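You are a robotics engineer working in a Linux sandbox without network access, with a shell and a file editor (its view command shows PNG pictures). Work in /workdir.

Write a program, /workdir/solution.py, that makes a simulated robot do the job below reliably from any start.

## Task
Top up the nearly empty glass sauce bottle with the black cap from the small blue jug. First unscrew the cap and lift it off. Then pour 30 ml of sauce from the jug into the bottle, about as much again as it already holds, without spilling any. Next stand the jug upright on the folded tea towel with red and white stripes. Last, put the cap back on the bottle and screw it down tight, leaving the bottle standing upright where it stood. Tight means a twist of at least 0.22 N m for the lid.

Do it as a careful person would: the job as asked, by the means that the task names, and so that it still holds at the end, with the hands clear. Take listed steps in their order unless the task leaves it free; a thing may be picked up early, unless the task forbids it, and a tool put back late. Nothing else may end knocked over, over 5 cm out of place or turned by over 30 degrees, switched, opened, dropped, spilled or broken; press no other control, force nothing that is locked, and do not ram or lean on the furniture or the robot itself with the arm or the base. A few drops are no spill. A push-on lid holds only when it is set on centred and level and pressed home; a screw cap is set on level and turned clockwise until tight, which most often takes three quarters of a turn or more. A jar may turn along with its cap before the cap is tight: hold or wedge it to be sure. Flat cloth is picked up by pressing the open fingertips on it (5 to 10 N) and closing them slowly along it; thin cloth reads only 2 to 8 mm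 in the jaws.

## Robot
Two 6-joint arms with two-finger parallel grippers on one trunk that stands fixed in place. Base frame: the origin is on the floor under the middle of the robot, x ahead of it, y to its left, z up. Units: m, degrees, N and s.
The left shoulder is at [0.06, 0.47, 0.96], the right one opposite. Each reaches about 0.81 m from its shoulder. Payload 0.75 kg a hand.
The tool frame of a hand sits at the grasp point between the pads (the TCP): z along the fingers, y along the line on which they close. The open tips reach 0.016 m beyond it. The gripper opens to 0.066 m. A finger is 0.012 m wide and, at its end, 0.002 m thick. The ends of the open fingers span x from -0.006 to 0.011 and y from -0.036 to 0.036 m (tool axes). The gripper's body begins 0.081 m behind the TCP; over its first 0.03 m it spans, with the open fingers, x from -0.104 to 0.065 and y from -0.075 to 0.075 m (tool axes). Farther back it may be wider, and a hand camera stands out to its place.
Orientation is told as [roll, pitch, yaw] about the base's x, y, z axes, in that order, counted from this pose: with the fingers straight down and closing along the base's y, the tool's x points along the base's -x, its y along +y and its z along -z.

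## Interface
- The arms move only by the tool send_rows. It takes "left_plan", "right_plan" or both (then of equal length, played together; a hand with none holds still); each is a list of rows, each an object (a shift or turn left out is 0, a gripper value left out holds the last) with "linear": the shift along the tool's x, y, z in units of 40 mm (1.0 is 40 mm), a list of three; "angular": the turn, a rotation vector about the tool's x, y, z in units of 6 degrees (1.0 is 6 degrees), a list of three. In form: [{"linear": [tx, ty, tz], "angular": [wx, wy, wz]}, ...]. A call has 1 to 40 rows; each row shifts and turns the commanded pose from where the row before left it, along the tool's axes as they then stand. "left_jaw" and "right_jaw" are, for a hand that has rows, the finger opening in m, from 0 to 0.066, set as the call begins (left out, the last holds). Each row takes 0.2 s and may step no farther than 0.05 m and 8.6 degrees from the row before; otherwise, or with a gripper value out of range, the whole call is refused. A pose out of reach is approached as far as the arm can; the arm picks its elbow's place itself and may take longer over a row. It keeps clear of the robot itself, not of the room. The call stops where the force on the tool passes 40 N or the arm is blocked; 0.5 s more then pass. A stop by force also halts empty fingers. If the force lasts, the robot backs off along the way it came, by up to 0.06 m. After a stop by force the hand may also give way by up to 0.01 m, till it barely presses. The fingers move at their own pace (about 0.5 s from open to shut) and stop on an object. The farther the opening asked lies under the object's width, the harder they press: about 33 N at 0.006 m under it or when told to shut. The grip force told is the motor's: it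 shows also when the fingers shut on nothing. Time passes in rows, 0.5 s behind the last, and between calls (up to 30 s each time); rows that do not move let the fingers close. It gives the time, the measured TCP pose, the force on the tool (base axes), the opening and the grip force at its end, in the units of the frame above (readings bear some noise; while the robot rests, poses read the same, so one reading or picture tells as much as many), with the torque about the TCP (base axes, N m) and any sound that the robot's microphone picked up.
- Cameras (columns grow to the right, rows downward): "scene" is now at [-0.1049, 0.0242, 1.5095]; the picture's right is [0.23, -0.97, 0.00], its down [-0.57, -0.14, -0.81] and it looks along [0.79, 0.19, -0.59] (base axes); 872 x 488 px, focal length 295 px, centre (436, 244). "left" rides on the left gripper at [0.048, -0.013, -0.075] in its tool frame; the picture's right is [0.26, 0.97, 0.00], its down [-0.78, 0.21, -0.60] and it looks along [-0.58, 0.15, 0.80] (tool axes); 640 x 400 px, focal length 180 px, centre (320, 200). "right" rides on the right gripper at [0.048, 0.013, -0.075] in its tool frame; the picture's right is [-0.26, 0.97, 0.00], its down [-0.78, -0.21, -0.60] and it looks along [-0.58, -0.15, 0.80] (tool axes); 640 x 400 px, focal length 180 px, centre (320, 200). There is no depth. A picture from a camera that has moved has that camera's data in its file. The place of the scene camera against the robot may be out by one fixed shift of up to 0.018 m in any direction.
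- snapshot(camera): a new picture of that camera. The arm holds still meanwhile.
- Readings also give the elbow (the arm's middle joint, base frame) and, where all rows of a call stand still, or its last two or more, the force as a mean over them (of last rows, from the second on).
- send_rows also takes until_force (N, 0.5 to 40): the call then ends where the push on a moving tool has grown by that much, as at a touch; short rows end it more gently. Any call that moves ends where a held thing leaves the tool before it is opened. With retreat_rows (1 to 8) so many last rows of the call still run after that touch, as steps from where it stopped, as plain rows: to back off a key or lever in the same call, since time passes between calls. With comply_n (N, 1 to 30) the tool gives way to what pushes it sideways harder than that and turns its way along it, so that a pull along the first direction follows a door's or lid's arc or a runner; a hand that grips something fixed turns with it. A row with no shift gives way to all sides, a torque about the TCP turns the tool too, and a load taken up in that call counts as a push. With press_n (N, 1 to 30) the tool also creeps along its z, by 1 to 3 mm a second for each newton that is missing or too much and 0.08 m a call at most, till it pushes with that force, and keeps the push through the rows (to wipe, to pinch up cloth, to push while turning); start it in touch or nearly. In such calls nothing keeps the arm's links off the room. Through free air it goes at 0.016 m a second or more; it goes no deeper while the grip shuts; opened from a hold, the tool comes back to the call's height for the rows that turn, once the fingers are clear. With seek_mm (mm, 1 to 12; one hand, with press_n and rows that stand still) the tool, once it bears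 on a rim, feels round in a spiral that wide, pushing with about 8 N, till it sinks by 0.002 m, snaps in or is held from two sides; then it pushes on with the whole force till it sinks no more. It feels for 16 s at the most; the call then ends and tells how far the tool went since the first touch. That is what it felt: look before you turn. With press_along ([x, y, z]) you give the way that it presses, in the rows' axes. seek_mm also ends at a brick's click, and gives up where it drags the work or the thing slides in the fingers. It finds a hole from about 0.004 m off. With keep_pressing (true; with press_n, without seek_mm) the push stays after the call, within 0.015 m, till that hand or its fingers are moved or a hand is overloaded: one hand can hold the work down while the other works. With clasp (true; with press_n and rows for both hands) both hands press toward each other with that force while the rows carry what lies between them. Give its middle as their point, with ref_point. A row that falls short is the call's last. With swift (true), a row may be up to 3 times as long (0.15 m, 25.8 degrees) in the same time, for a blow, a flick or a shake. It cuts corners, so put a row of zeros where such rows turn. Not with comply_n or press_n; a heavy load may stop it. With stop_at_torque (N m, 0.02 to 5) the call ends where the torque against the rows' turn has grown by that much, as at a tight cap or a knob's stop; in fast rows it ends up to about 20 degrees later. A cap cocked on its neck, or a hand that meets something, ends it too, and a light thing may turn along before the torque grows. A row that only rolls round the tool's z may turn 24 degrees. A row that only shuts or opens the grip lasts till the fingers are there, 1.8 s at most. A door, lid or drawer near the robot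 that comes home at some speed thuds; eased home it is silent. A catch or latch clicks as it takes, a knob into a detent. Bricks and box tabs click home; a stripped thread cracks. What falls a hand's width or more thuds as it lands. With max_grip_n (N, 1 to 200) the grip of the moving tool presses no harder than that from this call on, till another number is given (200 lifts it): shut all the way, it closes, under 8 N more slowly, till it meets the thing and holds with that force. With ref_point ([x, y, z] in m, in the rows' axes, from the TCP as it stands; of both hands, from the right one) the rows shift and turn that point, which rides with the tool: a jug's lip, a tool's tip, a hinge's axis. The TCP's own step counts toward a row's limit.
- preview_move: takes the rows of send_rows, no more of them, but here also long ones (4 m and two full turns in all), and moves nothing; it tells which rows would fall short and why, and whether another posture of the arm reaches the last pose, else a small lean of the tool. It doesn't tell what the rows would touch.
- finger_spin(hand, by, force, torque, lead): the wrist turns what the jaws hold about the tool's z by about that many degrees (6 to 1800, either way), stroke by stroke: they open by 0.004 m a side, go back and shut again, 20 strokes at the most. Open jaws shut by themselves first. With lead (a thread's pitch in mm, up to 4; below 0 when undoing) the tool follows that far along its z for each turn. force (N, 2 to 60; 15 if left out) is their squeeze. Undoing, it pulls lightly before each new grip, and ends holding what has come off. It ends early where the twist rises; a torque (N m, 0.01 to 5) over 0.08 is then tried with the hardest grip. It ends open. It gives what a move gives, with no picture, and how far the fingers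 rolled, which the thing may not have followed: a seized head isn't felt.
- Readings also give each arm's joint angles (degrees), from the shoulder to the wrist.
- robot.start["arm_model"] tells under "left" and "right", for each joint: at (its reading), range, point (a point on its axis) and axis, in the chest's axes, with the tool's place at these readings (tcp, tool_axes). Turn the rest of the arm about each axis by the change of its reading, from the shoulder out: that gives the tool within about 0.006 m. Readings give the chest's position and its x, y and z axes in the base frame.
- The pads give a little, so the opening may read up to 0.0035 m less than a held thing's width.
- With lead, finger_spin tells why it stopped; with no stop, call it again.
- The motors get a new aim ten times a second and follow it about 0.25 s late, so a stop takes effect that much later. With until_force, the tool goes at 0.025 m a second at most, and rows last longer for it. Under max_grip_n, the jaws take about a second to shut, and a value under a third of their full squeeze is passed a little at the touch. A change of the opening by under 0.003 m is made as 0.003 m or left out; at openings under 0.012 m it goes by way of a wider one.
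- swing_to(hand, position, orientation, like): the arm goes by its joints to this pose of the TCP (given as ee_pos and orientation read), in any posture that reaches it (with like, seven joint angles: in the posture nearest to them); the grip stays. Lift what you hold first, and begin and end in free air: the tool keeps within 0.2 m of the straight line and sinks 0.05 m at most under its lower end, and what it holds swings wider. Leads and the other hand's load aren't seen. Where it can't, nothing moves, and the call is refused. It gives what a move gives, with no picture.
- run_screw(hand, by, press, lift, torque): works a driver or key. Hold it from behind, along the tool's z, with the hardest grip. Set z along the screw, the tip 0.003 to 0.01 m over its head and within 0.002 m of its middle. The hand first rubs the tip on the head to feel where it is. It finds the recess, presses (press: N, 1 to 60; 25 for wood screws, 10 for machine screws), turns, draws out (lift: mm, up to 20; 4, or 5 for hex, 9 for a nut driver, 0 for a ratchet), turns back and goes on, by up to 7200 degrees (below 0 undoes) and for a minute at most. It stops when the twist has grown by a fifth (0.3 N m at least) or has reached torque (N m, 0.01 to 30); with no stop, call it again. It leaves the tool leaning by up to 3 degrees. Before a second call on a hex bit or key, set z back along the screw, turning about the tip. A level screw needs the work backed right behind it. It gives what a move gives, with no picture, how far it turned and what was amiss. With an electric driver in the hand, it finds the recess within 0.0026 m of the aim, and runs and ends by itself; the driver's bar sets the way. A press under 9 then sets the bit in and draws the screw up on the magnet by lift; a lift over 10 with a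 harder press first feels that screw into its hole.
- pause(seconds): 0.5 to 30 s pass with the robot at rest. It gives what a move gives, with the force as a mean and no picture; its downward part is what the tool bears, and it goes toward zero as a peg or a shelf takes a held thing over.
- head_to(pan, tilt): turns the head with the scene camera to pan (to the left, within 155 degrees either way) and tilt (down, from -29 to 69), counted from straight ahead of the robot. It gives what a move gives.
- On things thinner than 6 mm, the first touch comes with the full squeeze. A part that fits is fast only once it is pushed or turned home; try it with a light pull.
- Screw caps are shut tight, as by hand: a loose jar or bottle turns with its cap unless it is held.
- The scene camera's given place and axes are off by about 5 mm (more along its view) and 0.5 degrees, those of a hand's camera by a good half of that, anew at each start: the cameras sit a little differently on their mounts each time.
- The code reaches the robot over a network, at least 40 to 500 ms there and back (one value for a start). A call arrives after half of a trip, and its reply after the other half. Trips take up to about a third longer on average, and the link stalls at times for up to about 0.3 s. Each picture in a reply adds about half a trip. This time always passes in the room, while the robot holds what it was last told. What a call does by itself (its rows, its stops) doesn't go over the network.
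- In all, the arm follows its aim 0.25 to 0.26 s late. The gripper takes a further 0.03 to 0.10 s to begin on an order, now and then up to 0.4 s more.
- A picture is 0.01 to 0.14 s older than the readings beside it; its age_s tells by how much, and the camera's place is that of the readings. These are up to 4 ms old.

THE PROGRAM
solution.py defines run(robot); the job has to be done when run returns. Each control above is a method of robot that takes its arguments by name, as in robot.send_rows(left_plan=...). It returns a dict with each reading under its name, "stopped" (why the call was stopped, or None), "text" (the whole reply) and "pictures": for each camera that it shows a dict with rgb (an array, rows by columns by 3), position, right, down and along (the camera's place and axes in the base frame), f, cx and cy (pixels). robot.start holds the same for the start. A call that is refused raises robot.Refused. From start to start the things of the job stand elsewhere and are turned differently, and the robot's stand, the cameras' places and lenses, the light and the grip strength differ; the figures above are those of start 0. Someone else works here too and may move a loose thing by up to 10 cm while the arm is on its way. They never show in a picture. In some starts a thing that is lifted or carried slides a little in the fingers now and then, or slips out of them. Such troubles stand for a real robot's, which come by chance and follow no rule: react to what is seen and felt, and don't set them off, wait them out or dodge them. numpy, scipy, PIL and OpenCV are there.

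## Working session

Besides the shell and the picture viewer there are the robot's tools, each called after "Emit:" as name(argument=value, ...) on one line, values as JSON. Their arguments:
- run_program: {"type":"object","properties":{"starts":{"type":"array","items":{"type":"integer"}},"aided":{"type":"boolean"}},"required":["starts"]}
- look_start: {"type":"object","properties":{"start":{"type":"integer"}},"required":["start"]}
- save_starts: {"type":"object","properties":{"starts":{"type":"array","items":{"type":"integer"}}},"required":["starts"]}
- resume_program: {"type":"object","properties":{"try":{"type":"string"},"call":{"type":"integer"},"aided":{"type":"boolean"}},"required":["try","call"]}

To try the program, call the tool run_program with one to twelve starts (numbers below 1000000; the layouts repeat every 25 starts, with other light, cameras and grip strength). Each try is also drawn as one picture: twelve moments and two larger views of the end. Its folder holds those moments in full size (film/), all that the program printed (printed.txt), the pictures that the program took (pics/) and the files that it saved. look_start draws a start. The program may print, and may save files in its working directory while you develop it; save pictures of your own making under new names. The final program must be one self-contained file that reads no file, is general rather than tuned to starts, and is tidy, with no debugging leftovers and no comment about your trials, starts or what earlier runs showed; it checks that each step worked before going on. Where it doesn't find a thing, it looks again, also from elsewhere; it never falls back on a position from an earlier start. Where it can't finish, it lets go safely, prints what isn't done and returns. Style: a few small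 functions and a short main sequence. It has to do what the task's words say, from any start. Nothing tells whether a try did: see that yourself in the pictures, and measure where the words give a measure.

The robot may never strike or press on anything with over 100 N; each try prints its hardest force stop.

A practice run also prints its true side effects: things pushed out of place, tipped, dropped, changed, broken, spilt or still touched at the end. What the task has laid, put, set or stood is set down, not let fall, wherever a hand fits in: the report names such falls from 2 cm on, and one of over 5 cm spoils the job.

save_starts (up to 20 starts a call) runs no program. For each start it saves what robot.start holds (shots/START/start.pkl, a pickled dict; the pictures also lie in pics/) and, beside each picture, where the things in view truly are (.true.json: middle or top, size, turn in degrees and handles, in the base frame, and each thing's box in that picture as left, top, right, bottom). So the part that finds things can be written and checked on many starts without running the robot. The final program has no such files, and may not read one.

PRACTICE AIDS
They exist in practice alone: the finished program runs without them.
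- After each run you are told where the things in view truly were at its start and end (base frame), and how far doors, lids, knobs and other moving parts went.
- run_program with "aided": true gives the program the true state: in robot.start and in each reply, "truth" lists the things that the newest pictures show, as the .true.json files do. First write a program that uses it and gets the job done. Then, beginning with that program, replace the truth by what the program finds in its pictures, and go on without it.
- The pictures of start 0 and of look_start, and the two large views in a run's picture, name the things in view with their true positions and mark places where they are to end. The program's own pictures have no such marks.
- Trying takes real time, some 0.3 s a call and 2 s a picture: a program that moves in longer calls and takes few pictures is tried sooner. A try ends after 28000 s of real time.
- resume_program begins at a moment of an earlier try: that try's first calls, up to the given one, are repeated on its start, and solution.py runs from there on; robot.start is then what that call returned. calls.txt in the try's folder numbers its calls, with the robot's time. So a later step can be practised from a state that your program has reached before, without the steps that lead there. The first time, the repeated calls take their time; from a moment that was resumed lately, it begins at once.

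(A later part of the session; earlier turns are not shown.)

View /tmp/m0.png

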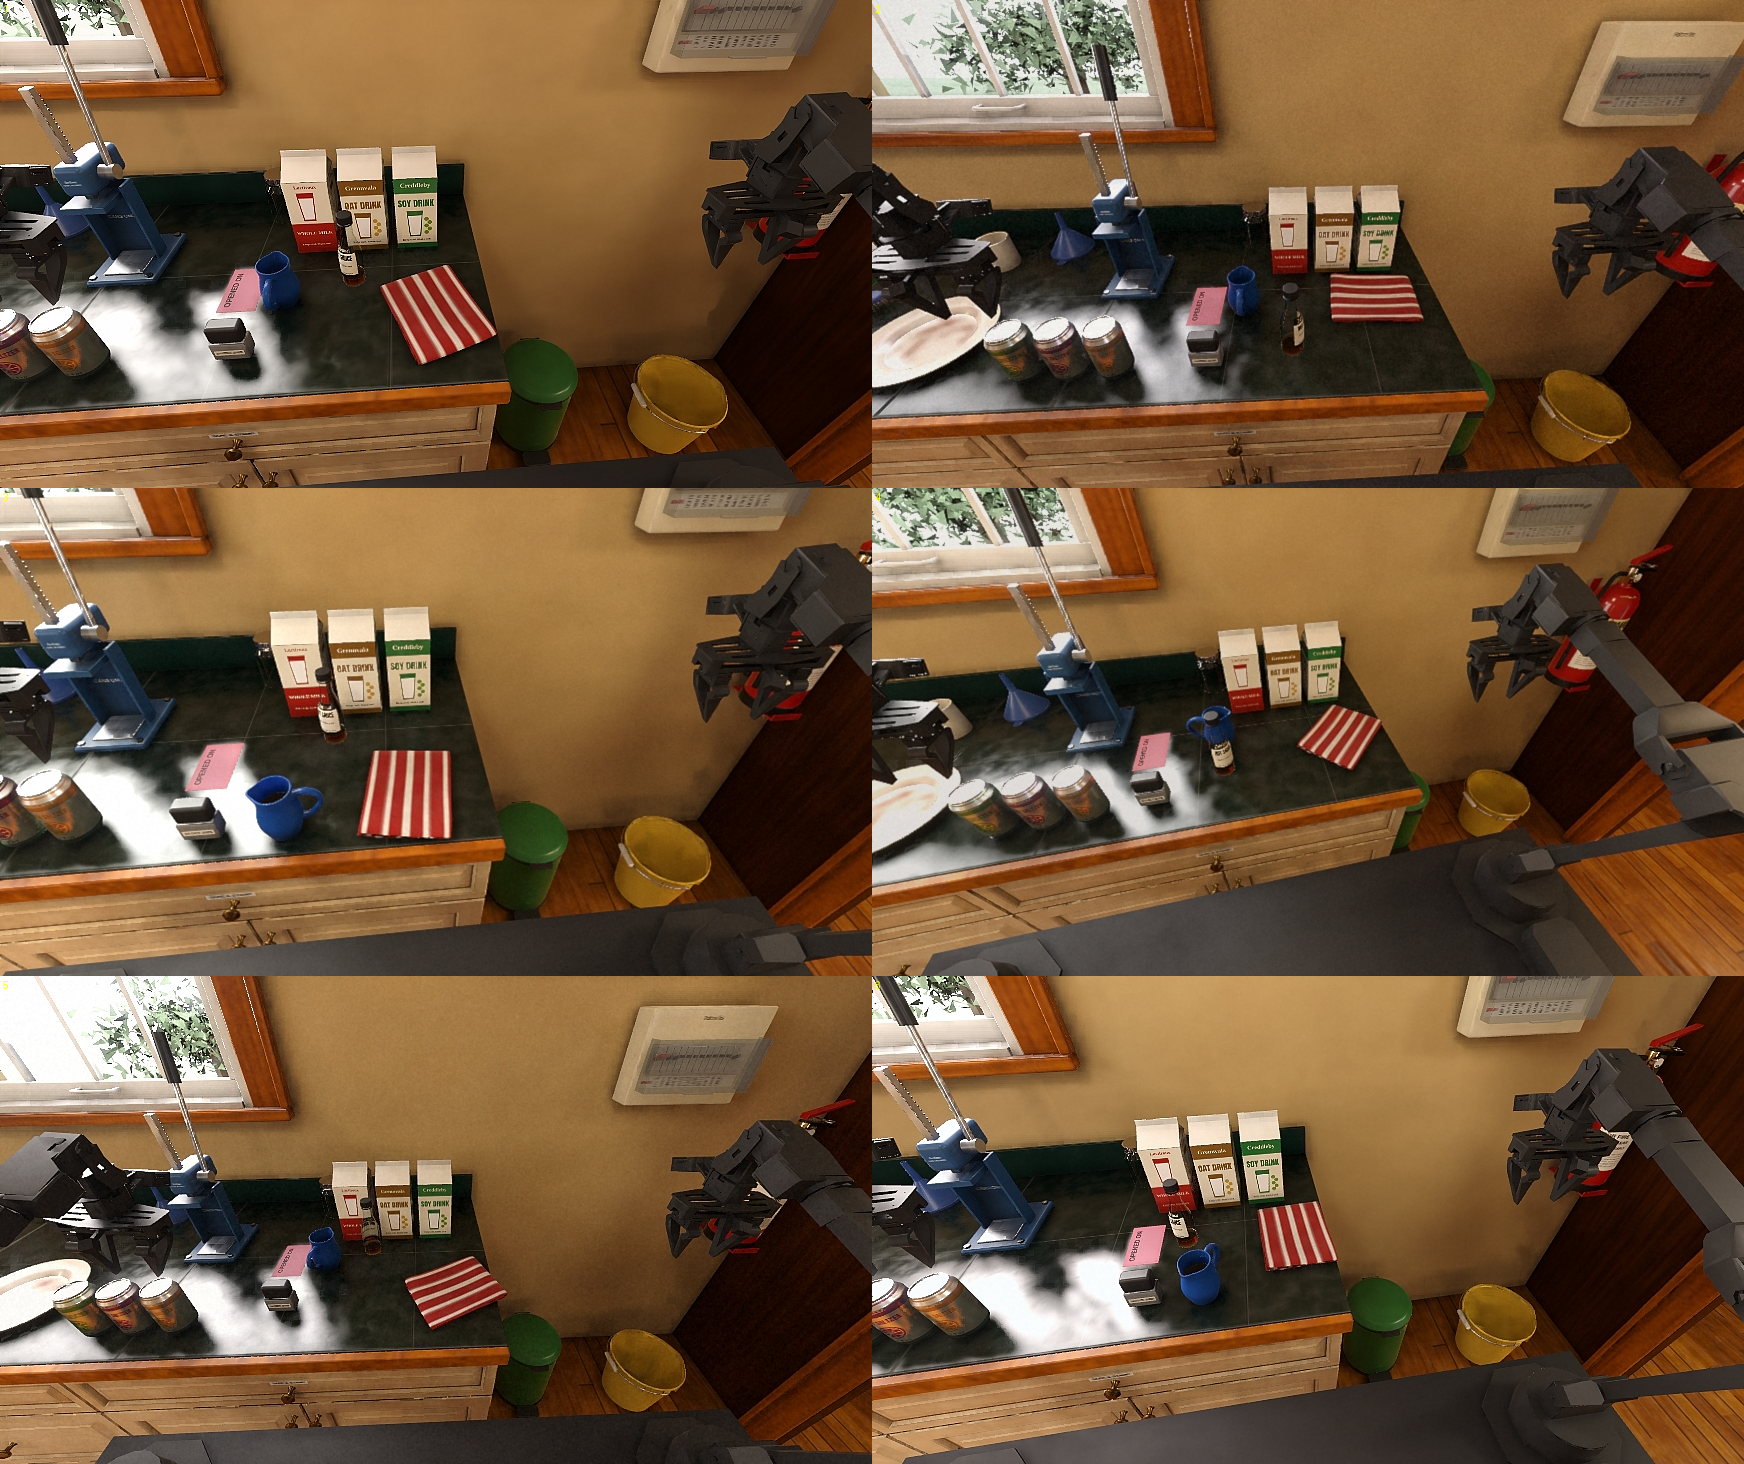

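View /tmp/m6.png

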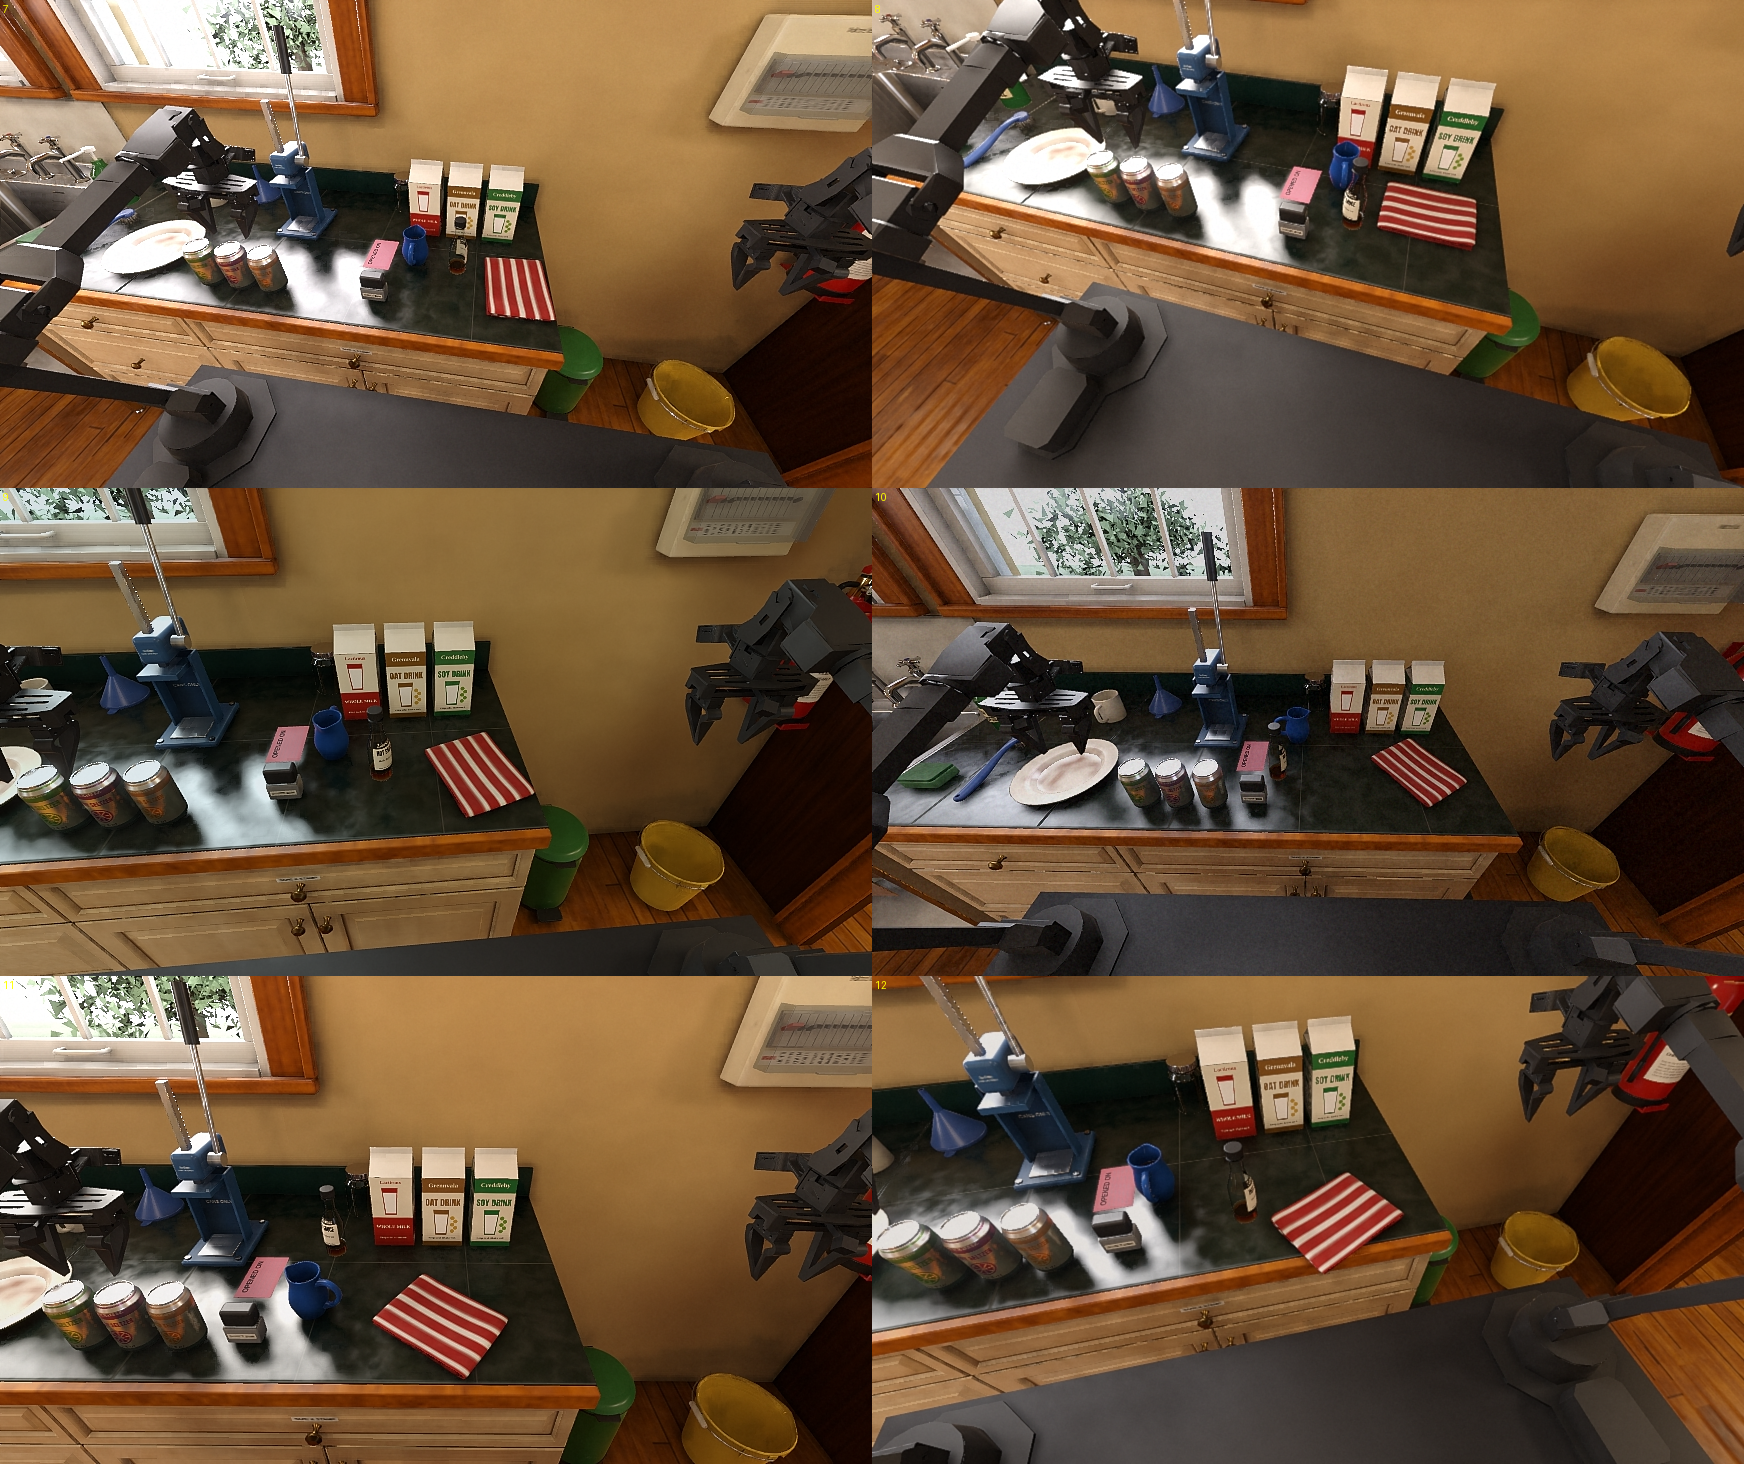

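View /tmp/m12.png

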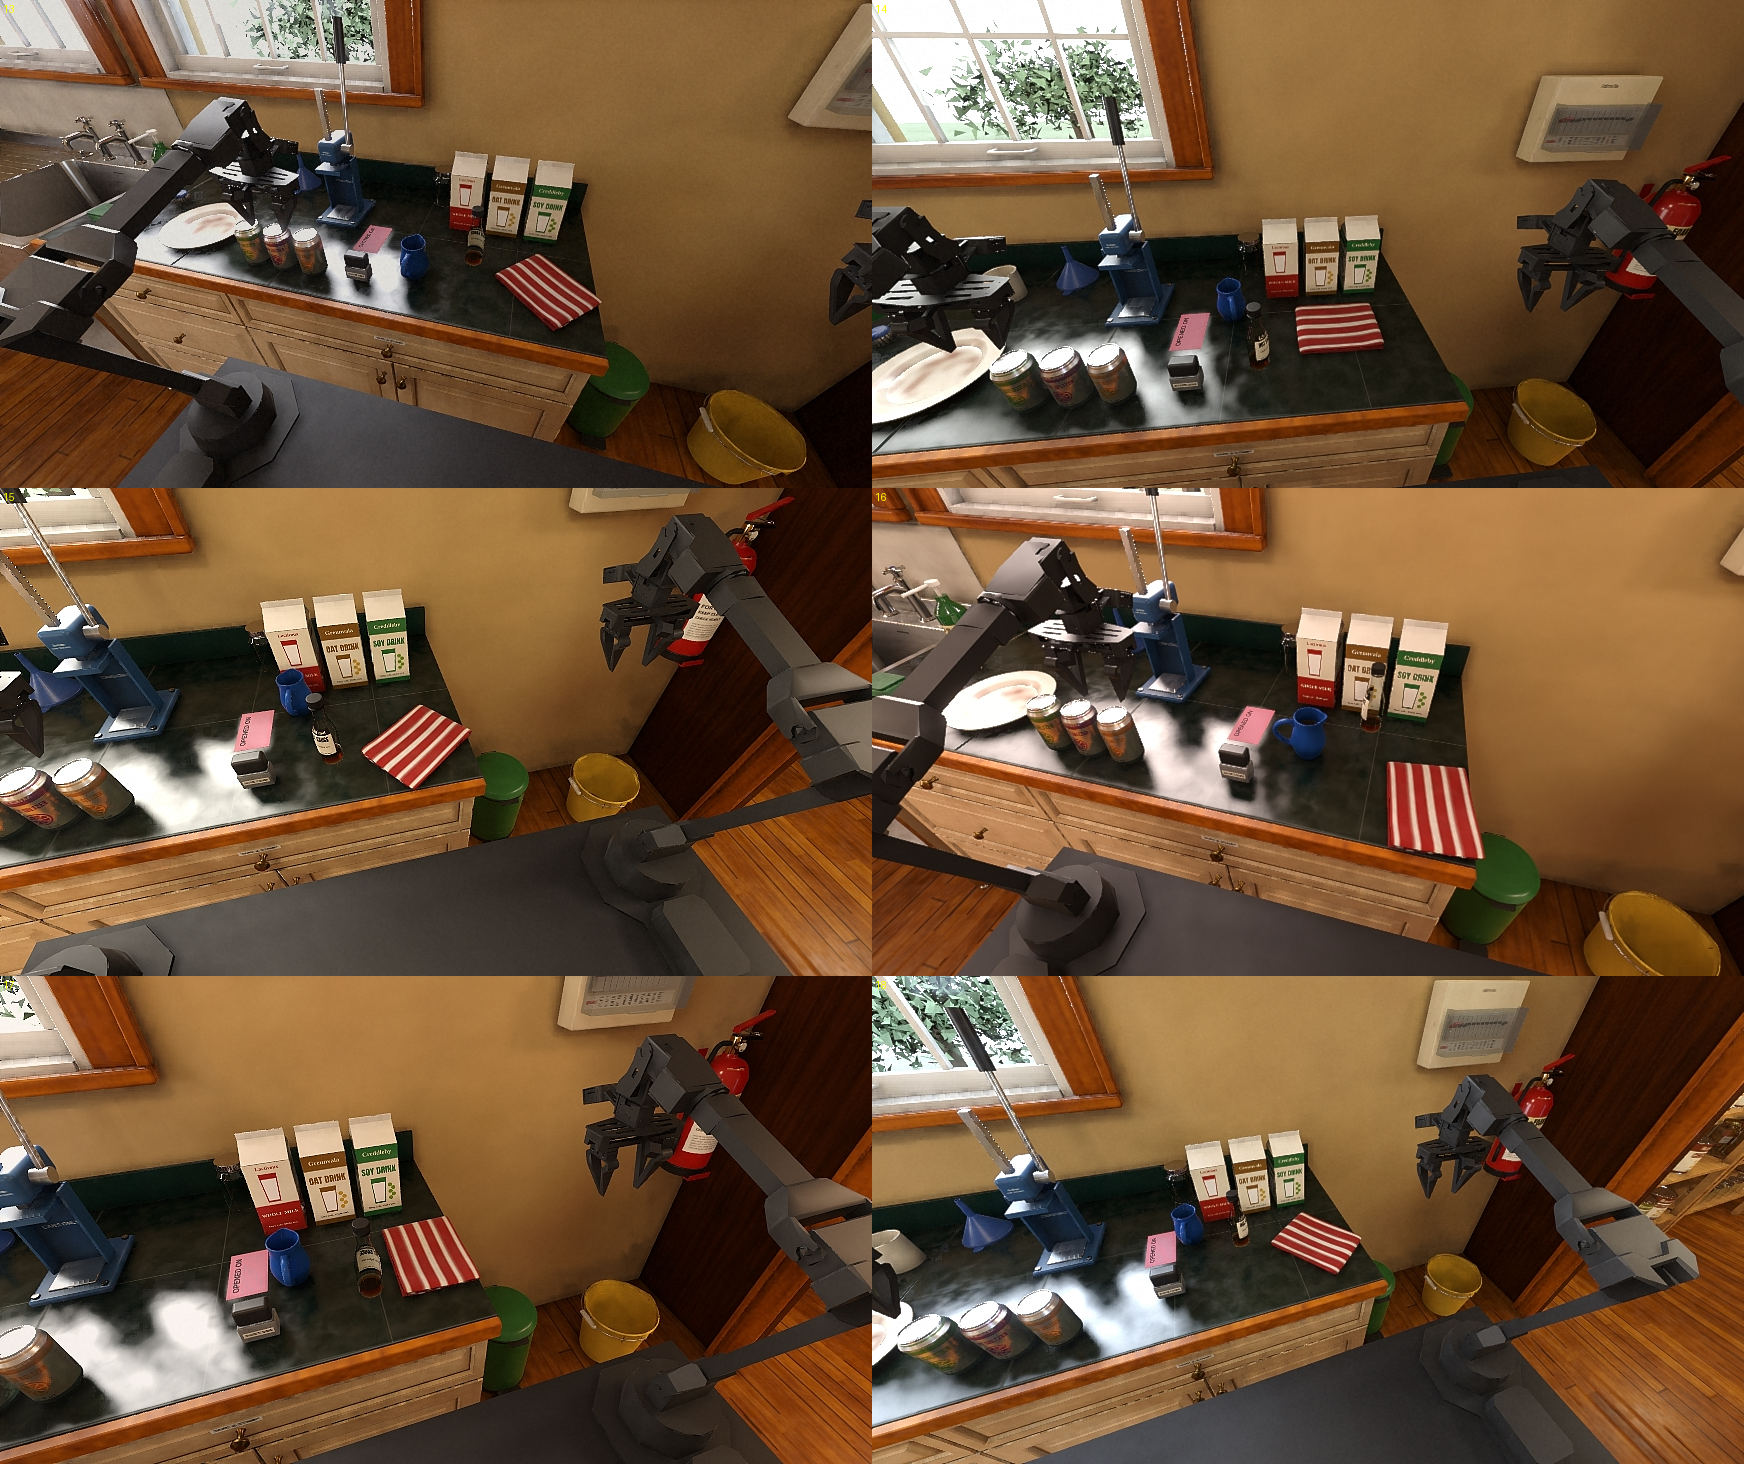

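View /tmp/m18.png

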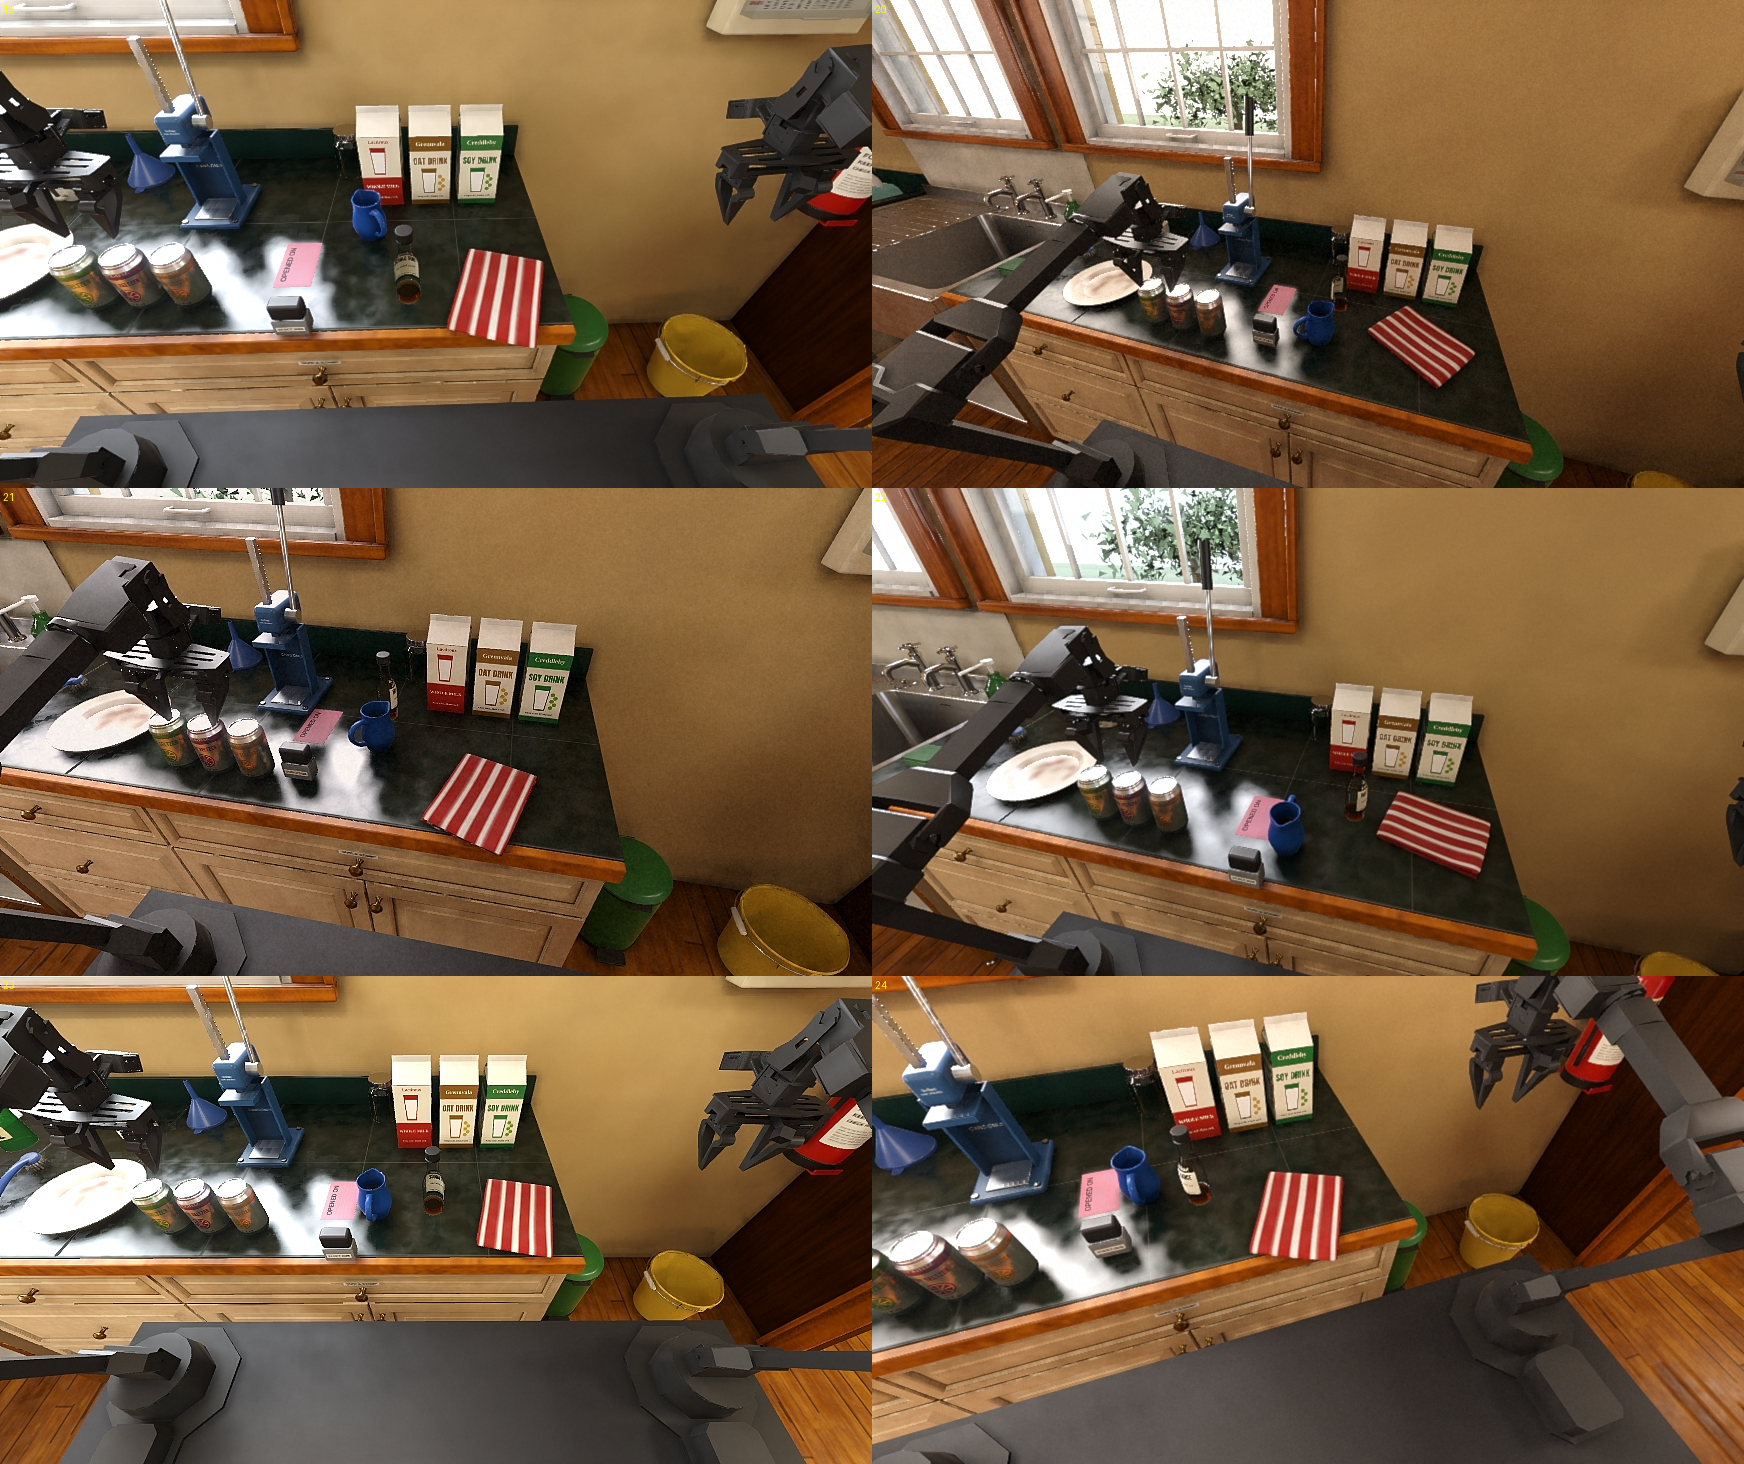

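```bash
cd /workdir; python3 -c "
import json,pickle
for i in range(40):
    t=json.load(open(f'shots/{i}/pics/000_scene.true.json'))['things']
    d=pickle.load(open(f'shots/{i}/start.pkl','rb'))
    s=f'{i} '
    for n in ['hot sauce bottle','cream jug','folded tea towel','lid']:
        for x in t:
            if x['name']==n: s+=f\"{n[:3]} {x['centre']} {x['size'] if n!='lid' else ''} {x['yaw']:.0f} | \"
    print(s, d['head pan, tilt'],round(d['pictures']['scene']['f']),round(d['pictures']['left']['f']))
"
```

```text
0 hot [0.542, 0.097, 0.999] [0.048, 0.048, 0.168] 124 | cre [0.482, 0.187, 0.965] [0.115, 0.075, 0.1] 180 | fol [0.366, -0.09, 0.923] [0.166, 0.216, 0.017] 151 | lid [0.542, 0.097, 1.078]  124 |  [13.3, 36.1] 295 180
1 hot [0.551, 0.11, 0.999] [0.048, 0.048, 0.168] -127 | cre [0.482, 0.248, 0.965] [0.115, 0.075, 0.1] 180 | fol [0.448, -0.057, 0.923] [0.166, 0.216, 0.017] 110 | lid [0.551, 0.11, 1.078]  -127 |  [-4.5, 38.2] 406 180
2 hot [0.401, -0.003, 0.999] [0.048, 0.048, 0.168] -9 | cre [0.508, 0.11, 0.965] [0.115, 0.075, 0.1] -179 | fol [0.545, -0.206, 0.923] [0.166, 0.216, 0.017] 176 | lid [0.401, -0.003, 1.078]  -9 |  [-2.8, 34.5] 349 180
3 hot [0.571, 0.138, 0.999] [0.048, 0.048, 0.168] -119 | cre [0.34, 0.187, 0.965] [0.115, 0.075, 0.1] -86 | fol [0.401, -0.012, 0.923] [0.166, 0.216, 0.017] -97 | lid [0.571, 0.138, 1.078]  -119 |  [-5.1, 40.7] 402 180
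4 hot [0.434, 0.073, 0.999] [0.048, 0.048, 0.168] -60 | cre [0.534, 0.097, 0.965] [0.115, 0.075, 0.1] 86 | fol [0.495, -0.242, 0.923] [0.166, 0.216, 0.017] -133 | lid [0.434, 0.073, 1.078]  -60 |  [-12.2, 42.1] 316 180
5 hot [0.604, 0.152, 0.999] [0.048, 0.048, 0.168] 116 | cre [0.534, 0.272, 0.965] [0.115, 0.075, 0.1] 164 | fol [0.444, -0.07, 0.923] [0.166, 0.216, 0.017] -155 | lid [0.604, 0.152, 1.078]  116 |  [-2.0, 35.8] 314 180
6 hot [0.535, 0.164, 0.999] [0.048, 0.048, 0.168] -133 | cre [0.388, 0.109, 0.965] [0.115, 0.075, 0.1] -27 | fol [0.518, -0.088, 0.923] [0.166, 0.216, 0.017] -88 | lid [0.535, 0.164, 1.078]  -133 |  [-9.0, 40.9] 360 180
7 hot [0.509, 0.033, 0.999] [0.048, 0.048, 0.168] 35 | cre [0.511, 0.155, 0.965] [0.115, 0.075, 0.1] -178 | fol [0.465, -0.129, 0.923] [0.166, 0.216, 0.017] -87 | lid [0.509, 0.033, 1.078]  35 |  [8.6, 39.2] 300 180
8 hot [0.44, 0.062, 0.999] [0.048, 0.048, 0.168] -133 | cre [0.554, 0.107, 0.965] [0.115, 0.075, 0.1] -171 | fol [0.514, -0.104, 0.923] [0.166, 0.216, 0.017] -3 | lid [0.44, 0.062, 1.078]  -133 |  [15.7, 50.1] 341 180
9 hot [0.5, 0.049, 0.999] [0.048, 0.048, 0.168] -45 | cre [0.597, 0.158, 0.965] [0.115, 0.075, 0.1] -4 | fol [0.49, -0.158, 0.923] [0.166, 0.216, 0.017] 109 | lid [0.5, 0.049, 1.078]  -45 |  [-4.8, 38.6] 387 180
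10 hot [0.462, 0.099, 0.999] [0.048, 0.048, 0.168] 10 | cre [0.618, 0.07, 0.965] [0.115, 0.075, 0.1] 106 | fol [0.487, -0.292, 0.923] [0.166, 0.216, 0.017] 123 | lid [0.462, 0.099, 1.078]  10 |  [1.3, 38.3] 291 180
11 hot [0.629, 0.234, 0.999] [0.048, 0.048, 0.168] -123 | cre [0.438, 0.229, 0.965] [0.115, 0.075, 0.1] -109 | fol [0.415, -0.01, 0.923] [0.166, 0.216, 0.017] 144 | lid [0.629, 0.234, 1.078]  -123 |  [0.6, 34.6] 399 180
12 hot [0.402, 0.006, 0.999] [0.048, 0.048, 0.168] -4 | cre [0.482, 0.174, 0.965] [0.115, 0.075, 0.1] 180 | fol [0.354, -0.166, 0.923] [0.166, 0.216, 0.017] -152 | lid [0.402, 0.006, 1.078]  -4 |  [-12.5, 49.8] 386 180
13 hot [0.565, 0.098, 0.999] [0.048, 0.048, 0.168] 76 | cre [0.46, 0.242, 0.965] [0.115, 0.075, 0.1] 176 | fol [0.503, -0.097, 0.923] [0.166, 0.216, 0.017] -44 | lid [0.565, 0.098, 1.078]  76 |  [14.6, 37.9] 321 180
14 hot [0.421, 0.061, 0.999] [0.048, 0.048, 0.168] -27 | cre [0.572, 0.136, 0.965] [0.115, 0.075, 0.1] -166 | fol [0.515, -0.14, 0.923] [0.166, 0.216, 0.017] 0 | lid [0.421, 0.061, 1.078]  -27 |  [-4.9, 30.1] 319 180
15 hot [0.41, 0.089, 0.999] [0.048, 0.048, 0.168] -124 | cre [0.571, 0.165, 0.965] [0.115, 0.075, 0.1] 176 | fol [0.408, -0.101, 0.923] [0.166, 0.216, 0.017] -141 | lid [0.41, 0.089, 1.078]  -124 |  [-13.3, 46.0] 348 180
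16 hot [0.602, 0.052, 0.999] [0.048, 0.048, 0.168] 175 | cre [0.48, 0.193, 0.965] [0.115, 0.075, 0.1] 105 | fol [0.395, -0.091, 0.923] [0.166, 0.216, 0.017] -84 | lid [0.602, 0.052, 1.078]  175 |  [14.9, 41.5] 379 180
17 hot [0.417, -0.056, 0.999] [0.048, 0.048, 0.168] 61 | cre [0.482, 0.088, 0.965] [0.115, 0.075, 0.1] 180 | fol [0.48, -0.192, 0.923] [0.166, 0.216, 0.017] -90 | lid [0.417, -0.056, 1.078]  61 |  [-16.9, 38.9] 397 180
18 hot [0.532, -0.046, 0.999] [0.048, 0.048, 0.168] -28 | cre [0.571, 0.088, 0.965] [0.115, 0.075, 0.1] 173 | fol [0.463, -0.252, 0.923] [0.166, 0.216, 0.017] 129 | lid [0.532, -0.046, 1.078]  -28 |  [-18.9, 39.6] 294 180
19 hot [0.359, 0.035, 0.999] [0.048, 0.048, 0.168] 102 | cre [0.53, 0.115, 0.965] [0.115, 0.075, 0.1] -147 | fol [0.355, -0.142, 0.923] [0.166, 0.216, 0.017] 73 | lid [0.359, 0.035, 1.078]  102 |  [-1.6, 42.7] 381 180
20 hot [0.608, 0.151, 0.999] [0.048, 0.048, 0.168] 154 | cre [0.461, 0.188, 0.965] [0.115, 0.075, 0.1] 137 | fol [0.53, -0.072, 0.923] [0.166, 0.216, 0.017] 142 | lid [0.608, 0.151, 1.078]  154 |  [15.9, 29.4] 313 180
21 hot [0.659, 0.287, 0.999] [0.048, 0.048, 0.168] 18 | cre [0.533, 0.287, 0.965] [0.115, 0.075, 0.1] 148 | fol [0.426, 0.033, 0.923] [0.166, 0.216, 0.017] -108 | lid [0.659, 0.287, 1.078]  18 |  [10.4, 39.3] 395 180
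22 hot [0.496, 0.06, 0.999] [0.048, 0.048, 0.168] -7 | cre [0.39, 0.189, 0.965] [0.115, 0.075, 0.1] 1 | fol [0.486, -0.118, 0.923] [0.166, 0.216, 0.017] -17 | lid [0.496, 0.06, 1.078]  -7 |  [13.6, 32.8] 357 180
23 hot [0.42, -0.002, 0.999] [0.048, 0.048, 0.168] 60 | cre [0.393, 0.13, 0.965] [0.115, 0.075, 0.1] -180 | fol [0.396, -0.195, 0.923] [0.166, 0.216, 0.017] 77 | lid [0.42, -0.002, 1.078]  60 |  [-0.4, 49.7] 334 180
24 hot [0.46, 0.027, 0.999] [0.048, 0.048, 0.168] -148 | cre [0.482, 0.135, 0.965] [0.115, 0.075, 0.1] -180 | fol [0.356, -0.157, 0.923] [0.166, 0.216, 0.017] 66 | lid [0.46, 0.027, 1.078]  -148 |  [-17.4, 50.4] 382 180
25 hot [0.542, 0.097, 0.999] [0.048, 0.048, 0.168] 124 | cre [0.482, 0.187, 0.965] [0.115, 0.075, 0.1] -180 | fol [0.366, -0.09, 0.923] [0.166, 0.216, 0.017] 151 | lid [0.542, 0.097, 1.078]  124 |  [-15.3, 42.8] 359 180
26 hot [0.551, 0.11, 0.999] [0.048, 0.048, 0.168] -127 | cre [0.482, 0.248, 0.965] [0.115, 0.075, 0.1] -180 | fol [0.448, -0.057, 0.923] [0.166, 0.216, 0.017] 110 | lid [0.551, 0.11, 1.078]  -127 |  [-3.3, 38.1] 375 180
27 hot [0.401, -0.003, 0.999] [0.048, 0.048, 0.168] -9 | cre [0.508, 0.11, 0.965] [0.115, 0.075, 0.1] -179 | fol [0.545, -0.206, 0.923] [0.166, 0.216, 0.017] 176 | lid [0.401, -0.003, 1.078]  -9 |  [-12.0, 48.7] 352 180
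28 hot [0.571, 0.138, 0.999] [0.048, 0.048, 0.168] -119 | cre [0.34, 0.187, 0.965] [0.115, 0.075, 0.1] -86 | fol [0.401, -0.012, 0.923] [0.166, 0.216, 0.017] -97 | lid [0.571, 0.138, 1.078]  -119 |  [16.1, 34.7] 291 180
29 hot [0.434, 0.073, 0.999] [0.048, 0.048, 0.168] -60 | cre [0.534, 0.097, 0.965] [0.115, 0.075, 0.1] 86 | fol [0.495, -0.242, 0.923] [0.166, 0.216, 0.017] -133 | lid [0.434, 0.073, 1.078]  -60 |  [8.4, 45.8] 310 180
30 hot [0.604, 0.152, 0.999] [0.048, 0.048, 0.168] 116 | cre [0.534, 0.272, 0.965] [0.115, 0.075, 0.1] 164 | fol [0.444, -0.07, 0.923] [0.166, 0.216, 0.017] -155 | lid [0.604, 0.152, 1.078]  116 |  [17.5, 39.5] 292 180
31 hot [0.535, 0.164, 0.999] [0.048, 0.048, 0.168] -133 | cre [0.388, 0.109, 0.965] [0.115, 0.075, 0.1] -27 | fol [0.518, -0.088, 0.923] [0.166, 0.216, 0.017] -88 | lid [0.535, 0.164, 1.078]  -133 |  [0.3, 46.0] 344 180
32 hot [0.509, 0.033, 0.999] [0.048, 0.048, 0.168] 35 | cre [0.511, 0.155, 0.965] [0.115, 0.075, 0.1] -178 | fol [0.465, -0.129, 0.923] [0.166, 0.216, 0.017] -87 | lid [0.509, 0.033, 1.078]  35 |  [-1.4, 40.2] 342 180
33 hot [0.44, 0.062, 0.999] [0.048, 0.048, 0.168] -133 | cre [0.554, 0.107, 0.965] [0.115, 0.075, 0.1] -171 | fol [0.514, -0.104, 0.923] [0.166, 0.216, 0.017] -3 | lid [0.44, 0.062, 1.078]  -133 |  [0.9, 35.5] 386 180
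34 hot [0.5, 0.049, 0.999] [0.048, 0.048, 0.168] -45 | cre [0.597, 0.158, 0.965] [0.115, 0.075, 0.1] -4 | fol [0.49, -0.158, 0.923] [0.166, 0.216, 0.017] 109 | lid [0.5, 0.049, 1.078]  -45 |  [-5.8, 43.5] 325 180
35 hot [0.462, 0.099, 0.999] [0.048, 0.048, 0.168] 10 | cre [0.618, 0.07, 0.965] [0.115, 0.075, 0.1] 106 | fol [0.487, -0.292, 0.923] [0.166, 0.216, 0.017] 123 | lid [0.462, 0.099, 1.078]  10 |  [-0.4, 35.6] 299 180
36 hot [0.629, 0.234, 0.999] [0.048, 0.048, 0.168] -123 | cre [0.438, 0.229, 0.965] [0.115, 0.075, 0.1] -109 | fol [0.415, -0.01, 0.923] [0.166, 0.216, 0.017] 144 | lid [0.629, 0.234, 1.078]  -123 |  [0.0, 34.6] 364 180
37 hot [0.402, 0.006, 0.999] [0.048, 0.048, 0.168] -4 | cre [0.482, 0.174, 0.965] [0.115, 0.075, 0.1] -180 | fol [0.354, -0.166, 0.923] [0.166, 0.216, 0.017] -152 | lid [0.402, 0.006, 1.078]  -4 |  [-1.8, 42.8] 390 180
38 hot [0.565, 0.098, 0.999] [0.048, 0.048, 0.168] 76 | cre [0.46, 0.242, 0.965] [0.115, 0.075, 0.1] 176 | fol [0.503, -0.097, 0.923] [0.166, 0.216, 0.017] -44 | lid [0.565, 0.098, 1.078]  76 |  [8.0, 31.1] 297 180
39 hot [0.421, 0.061, 0.999] [0.048, 0.048, 0.168] -27 | cre [0.572, 0.136, 0.965] [0.115, 0.075, 0.1] -166 | fol [0.515, -0.14, 0.923] [0.166, 0.216, 0.017] 0 | lid [0.421, 0.061, 1.078]  -27 |  [-6.3, 38.3] 402 180
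```

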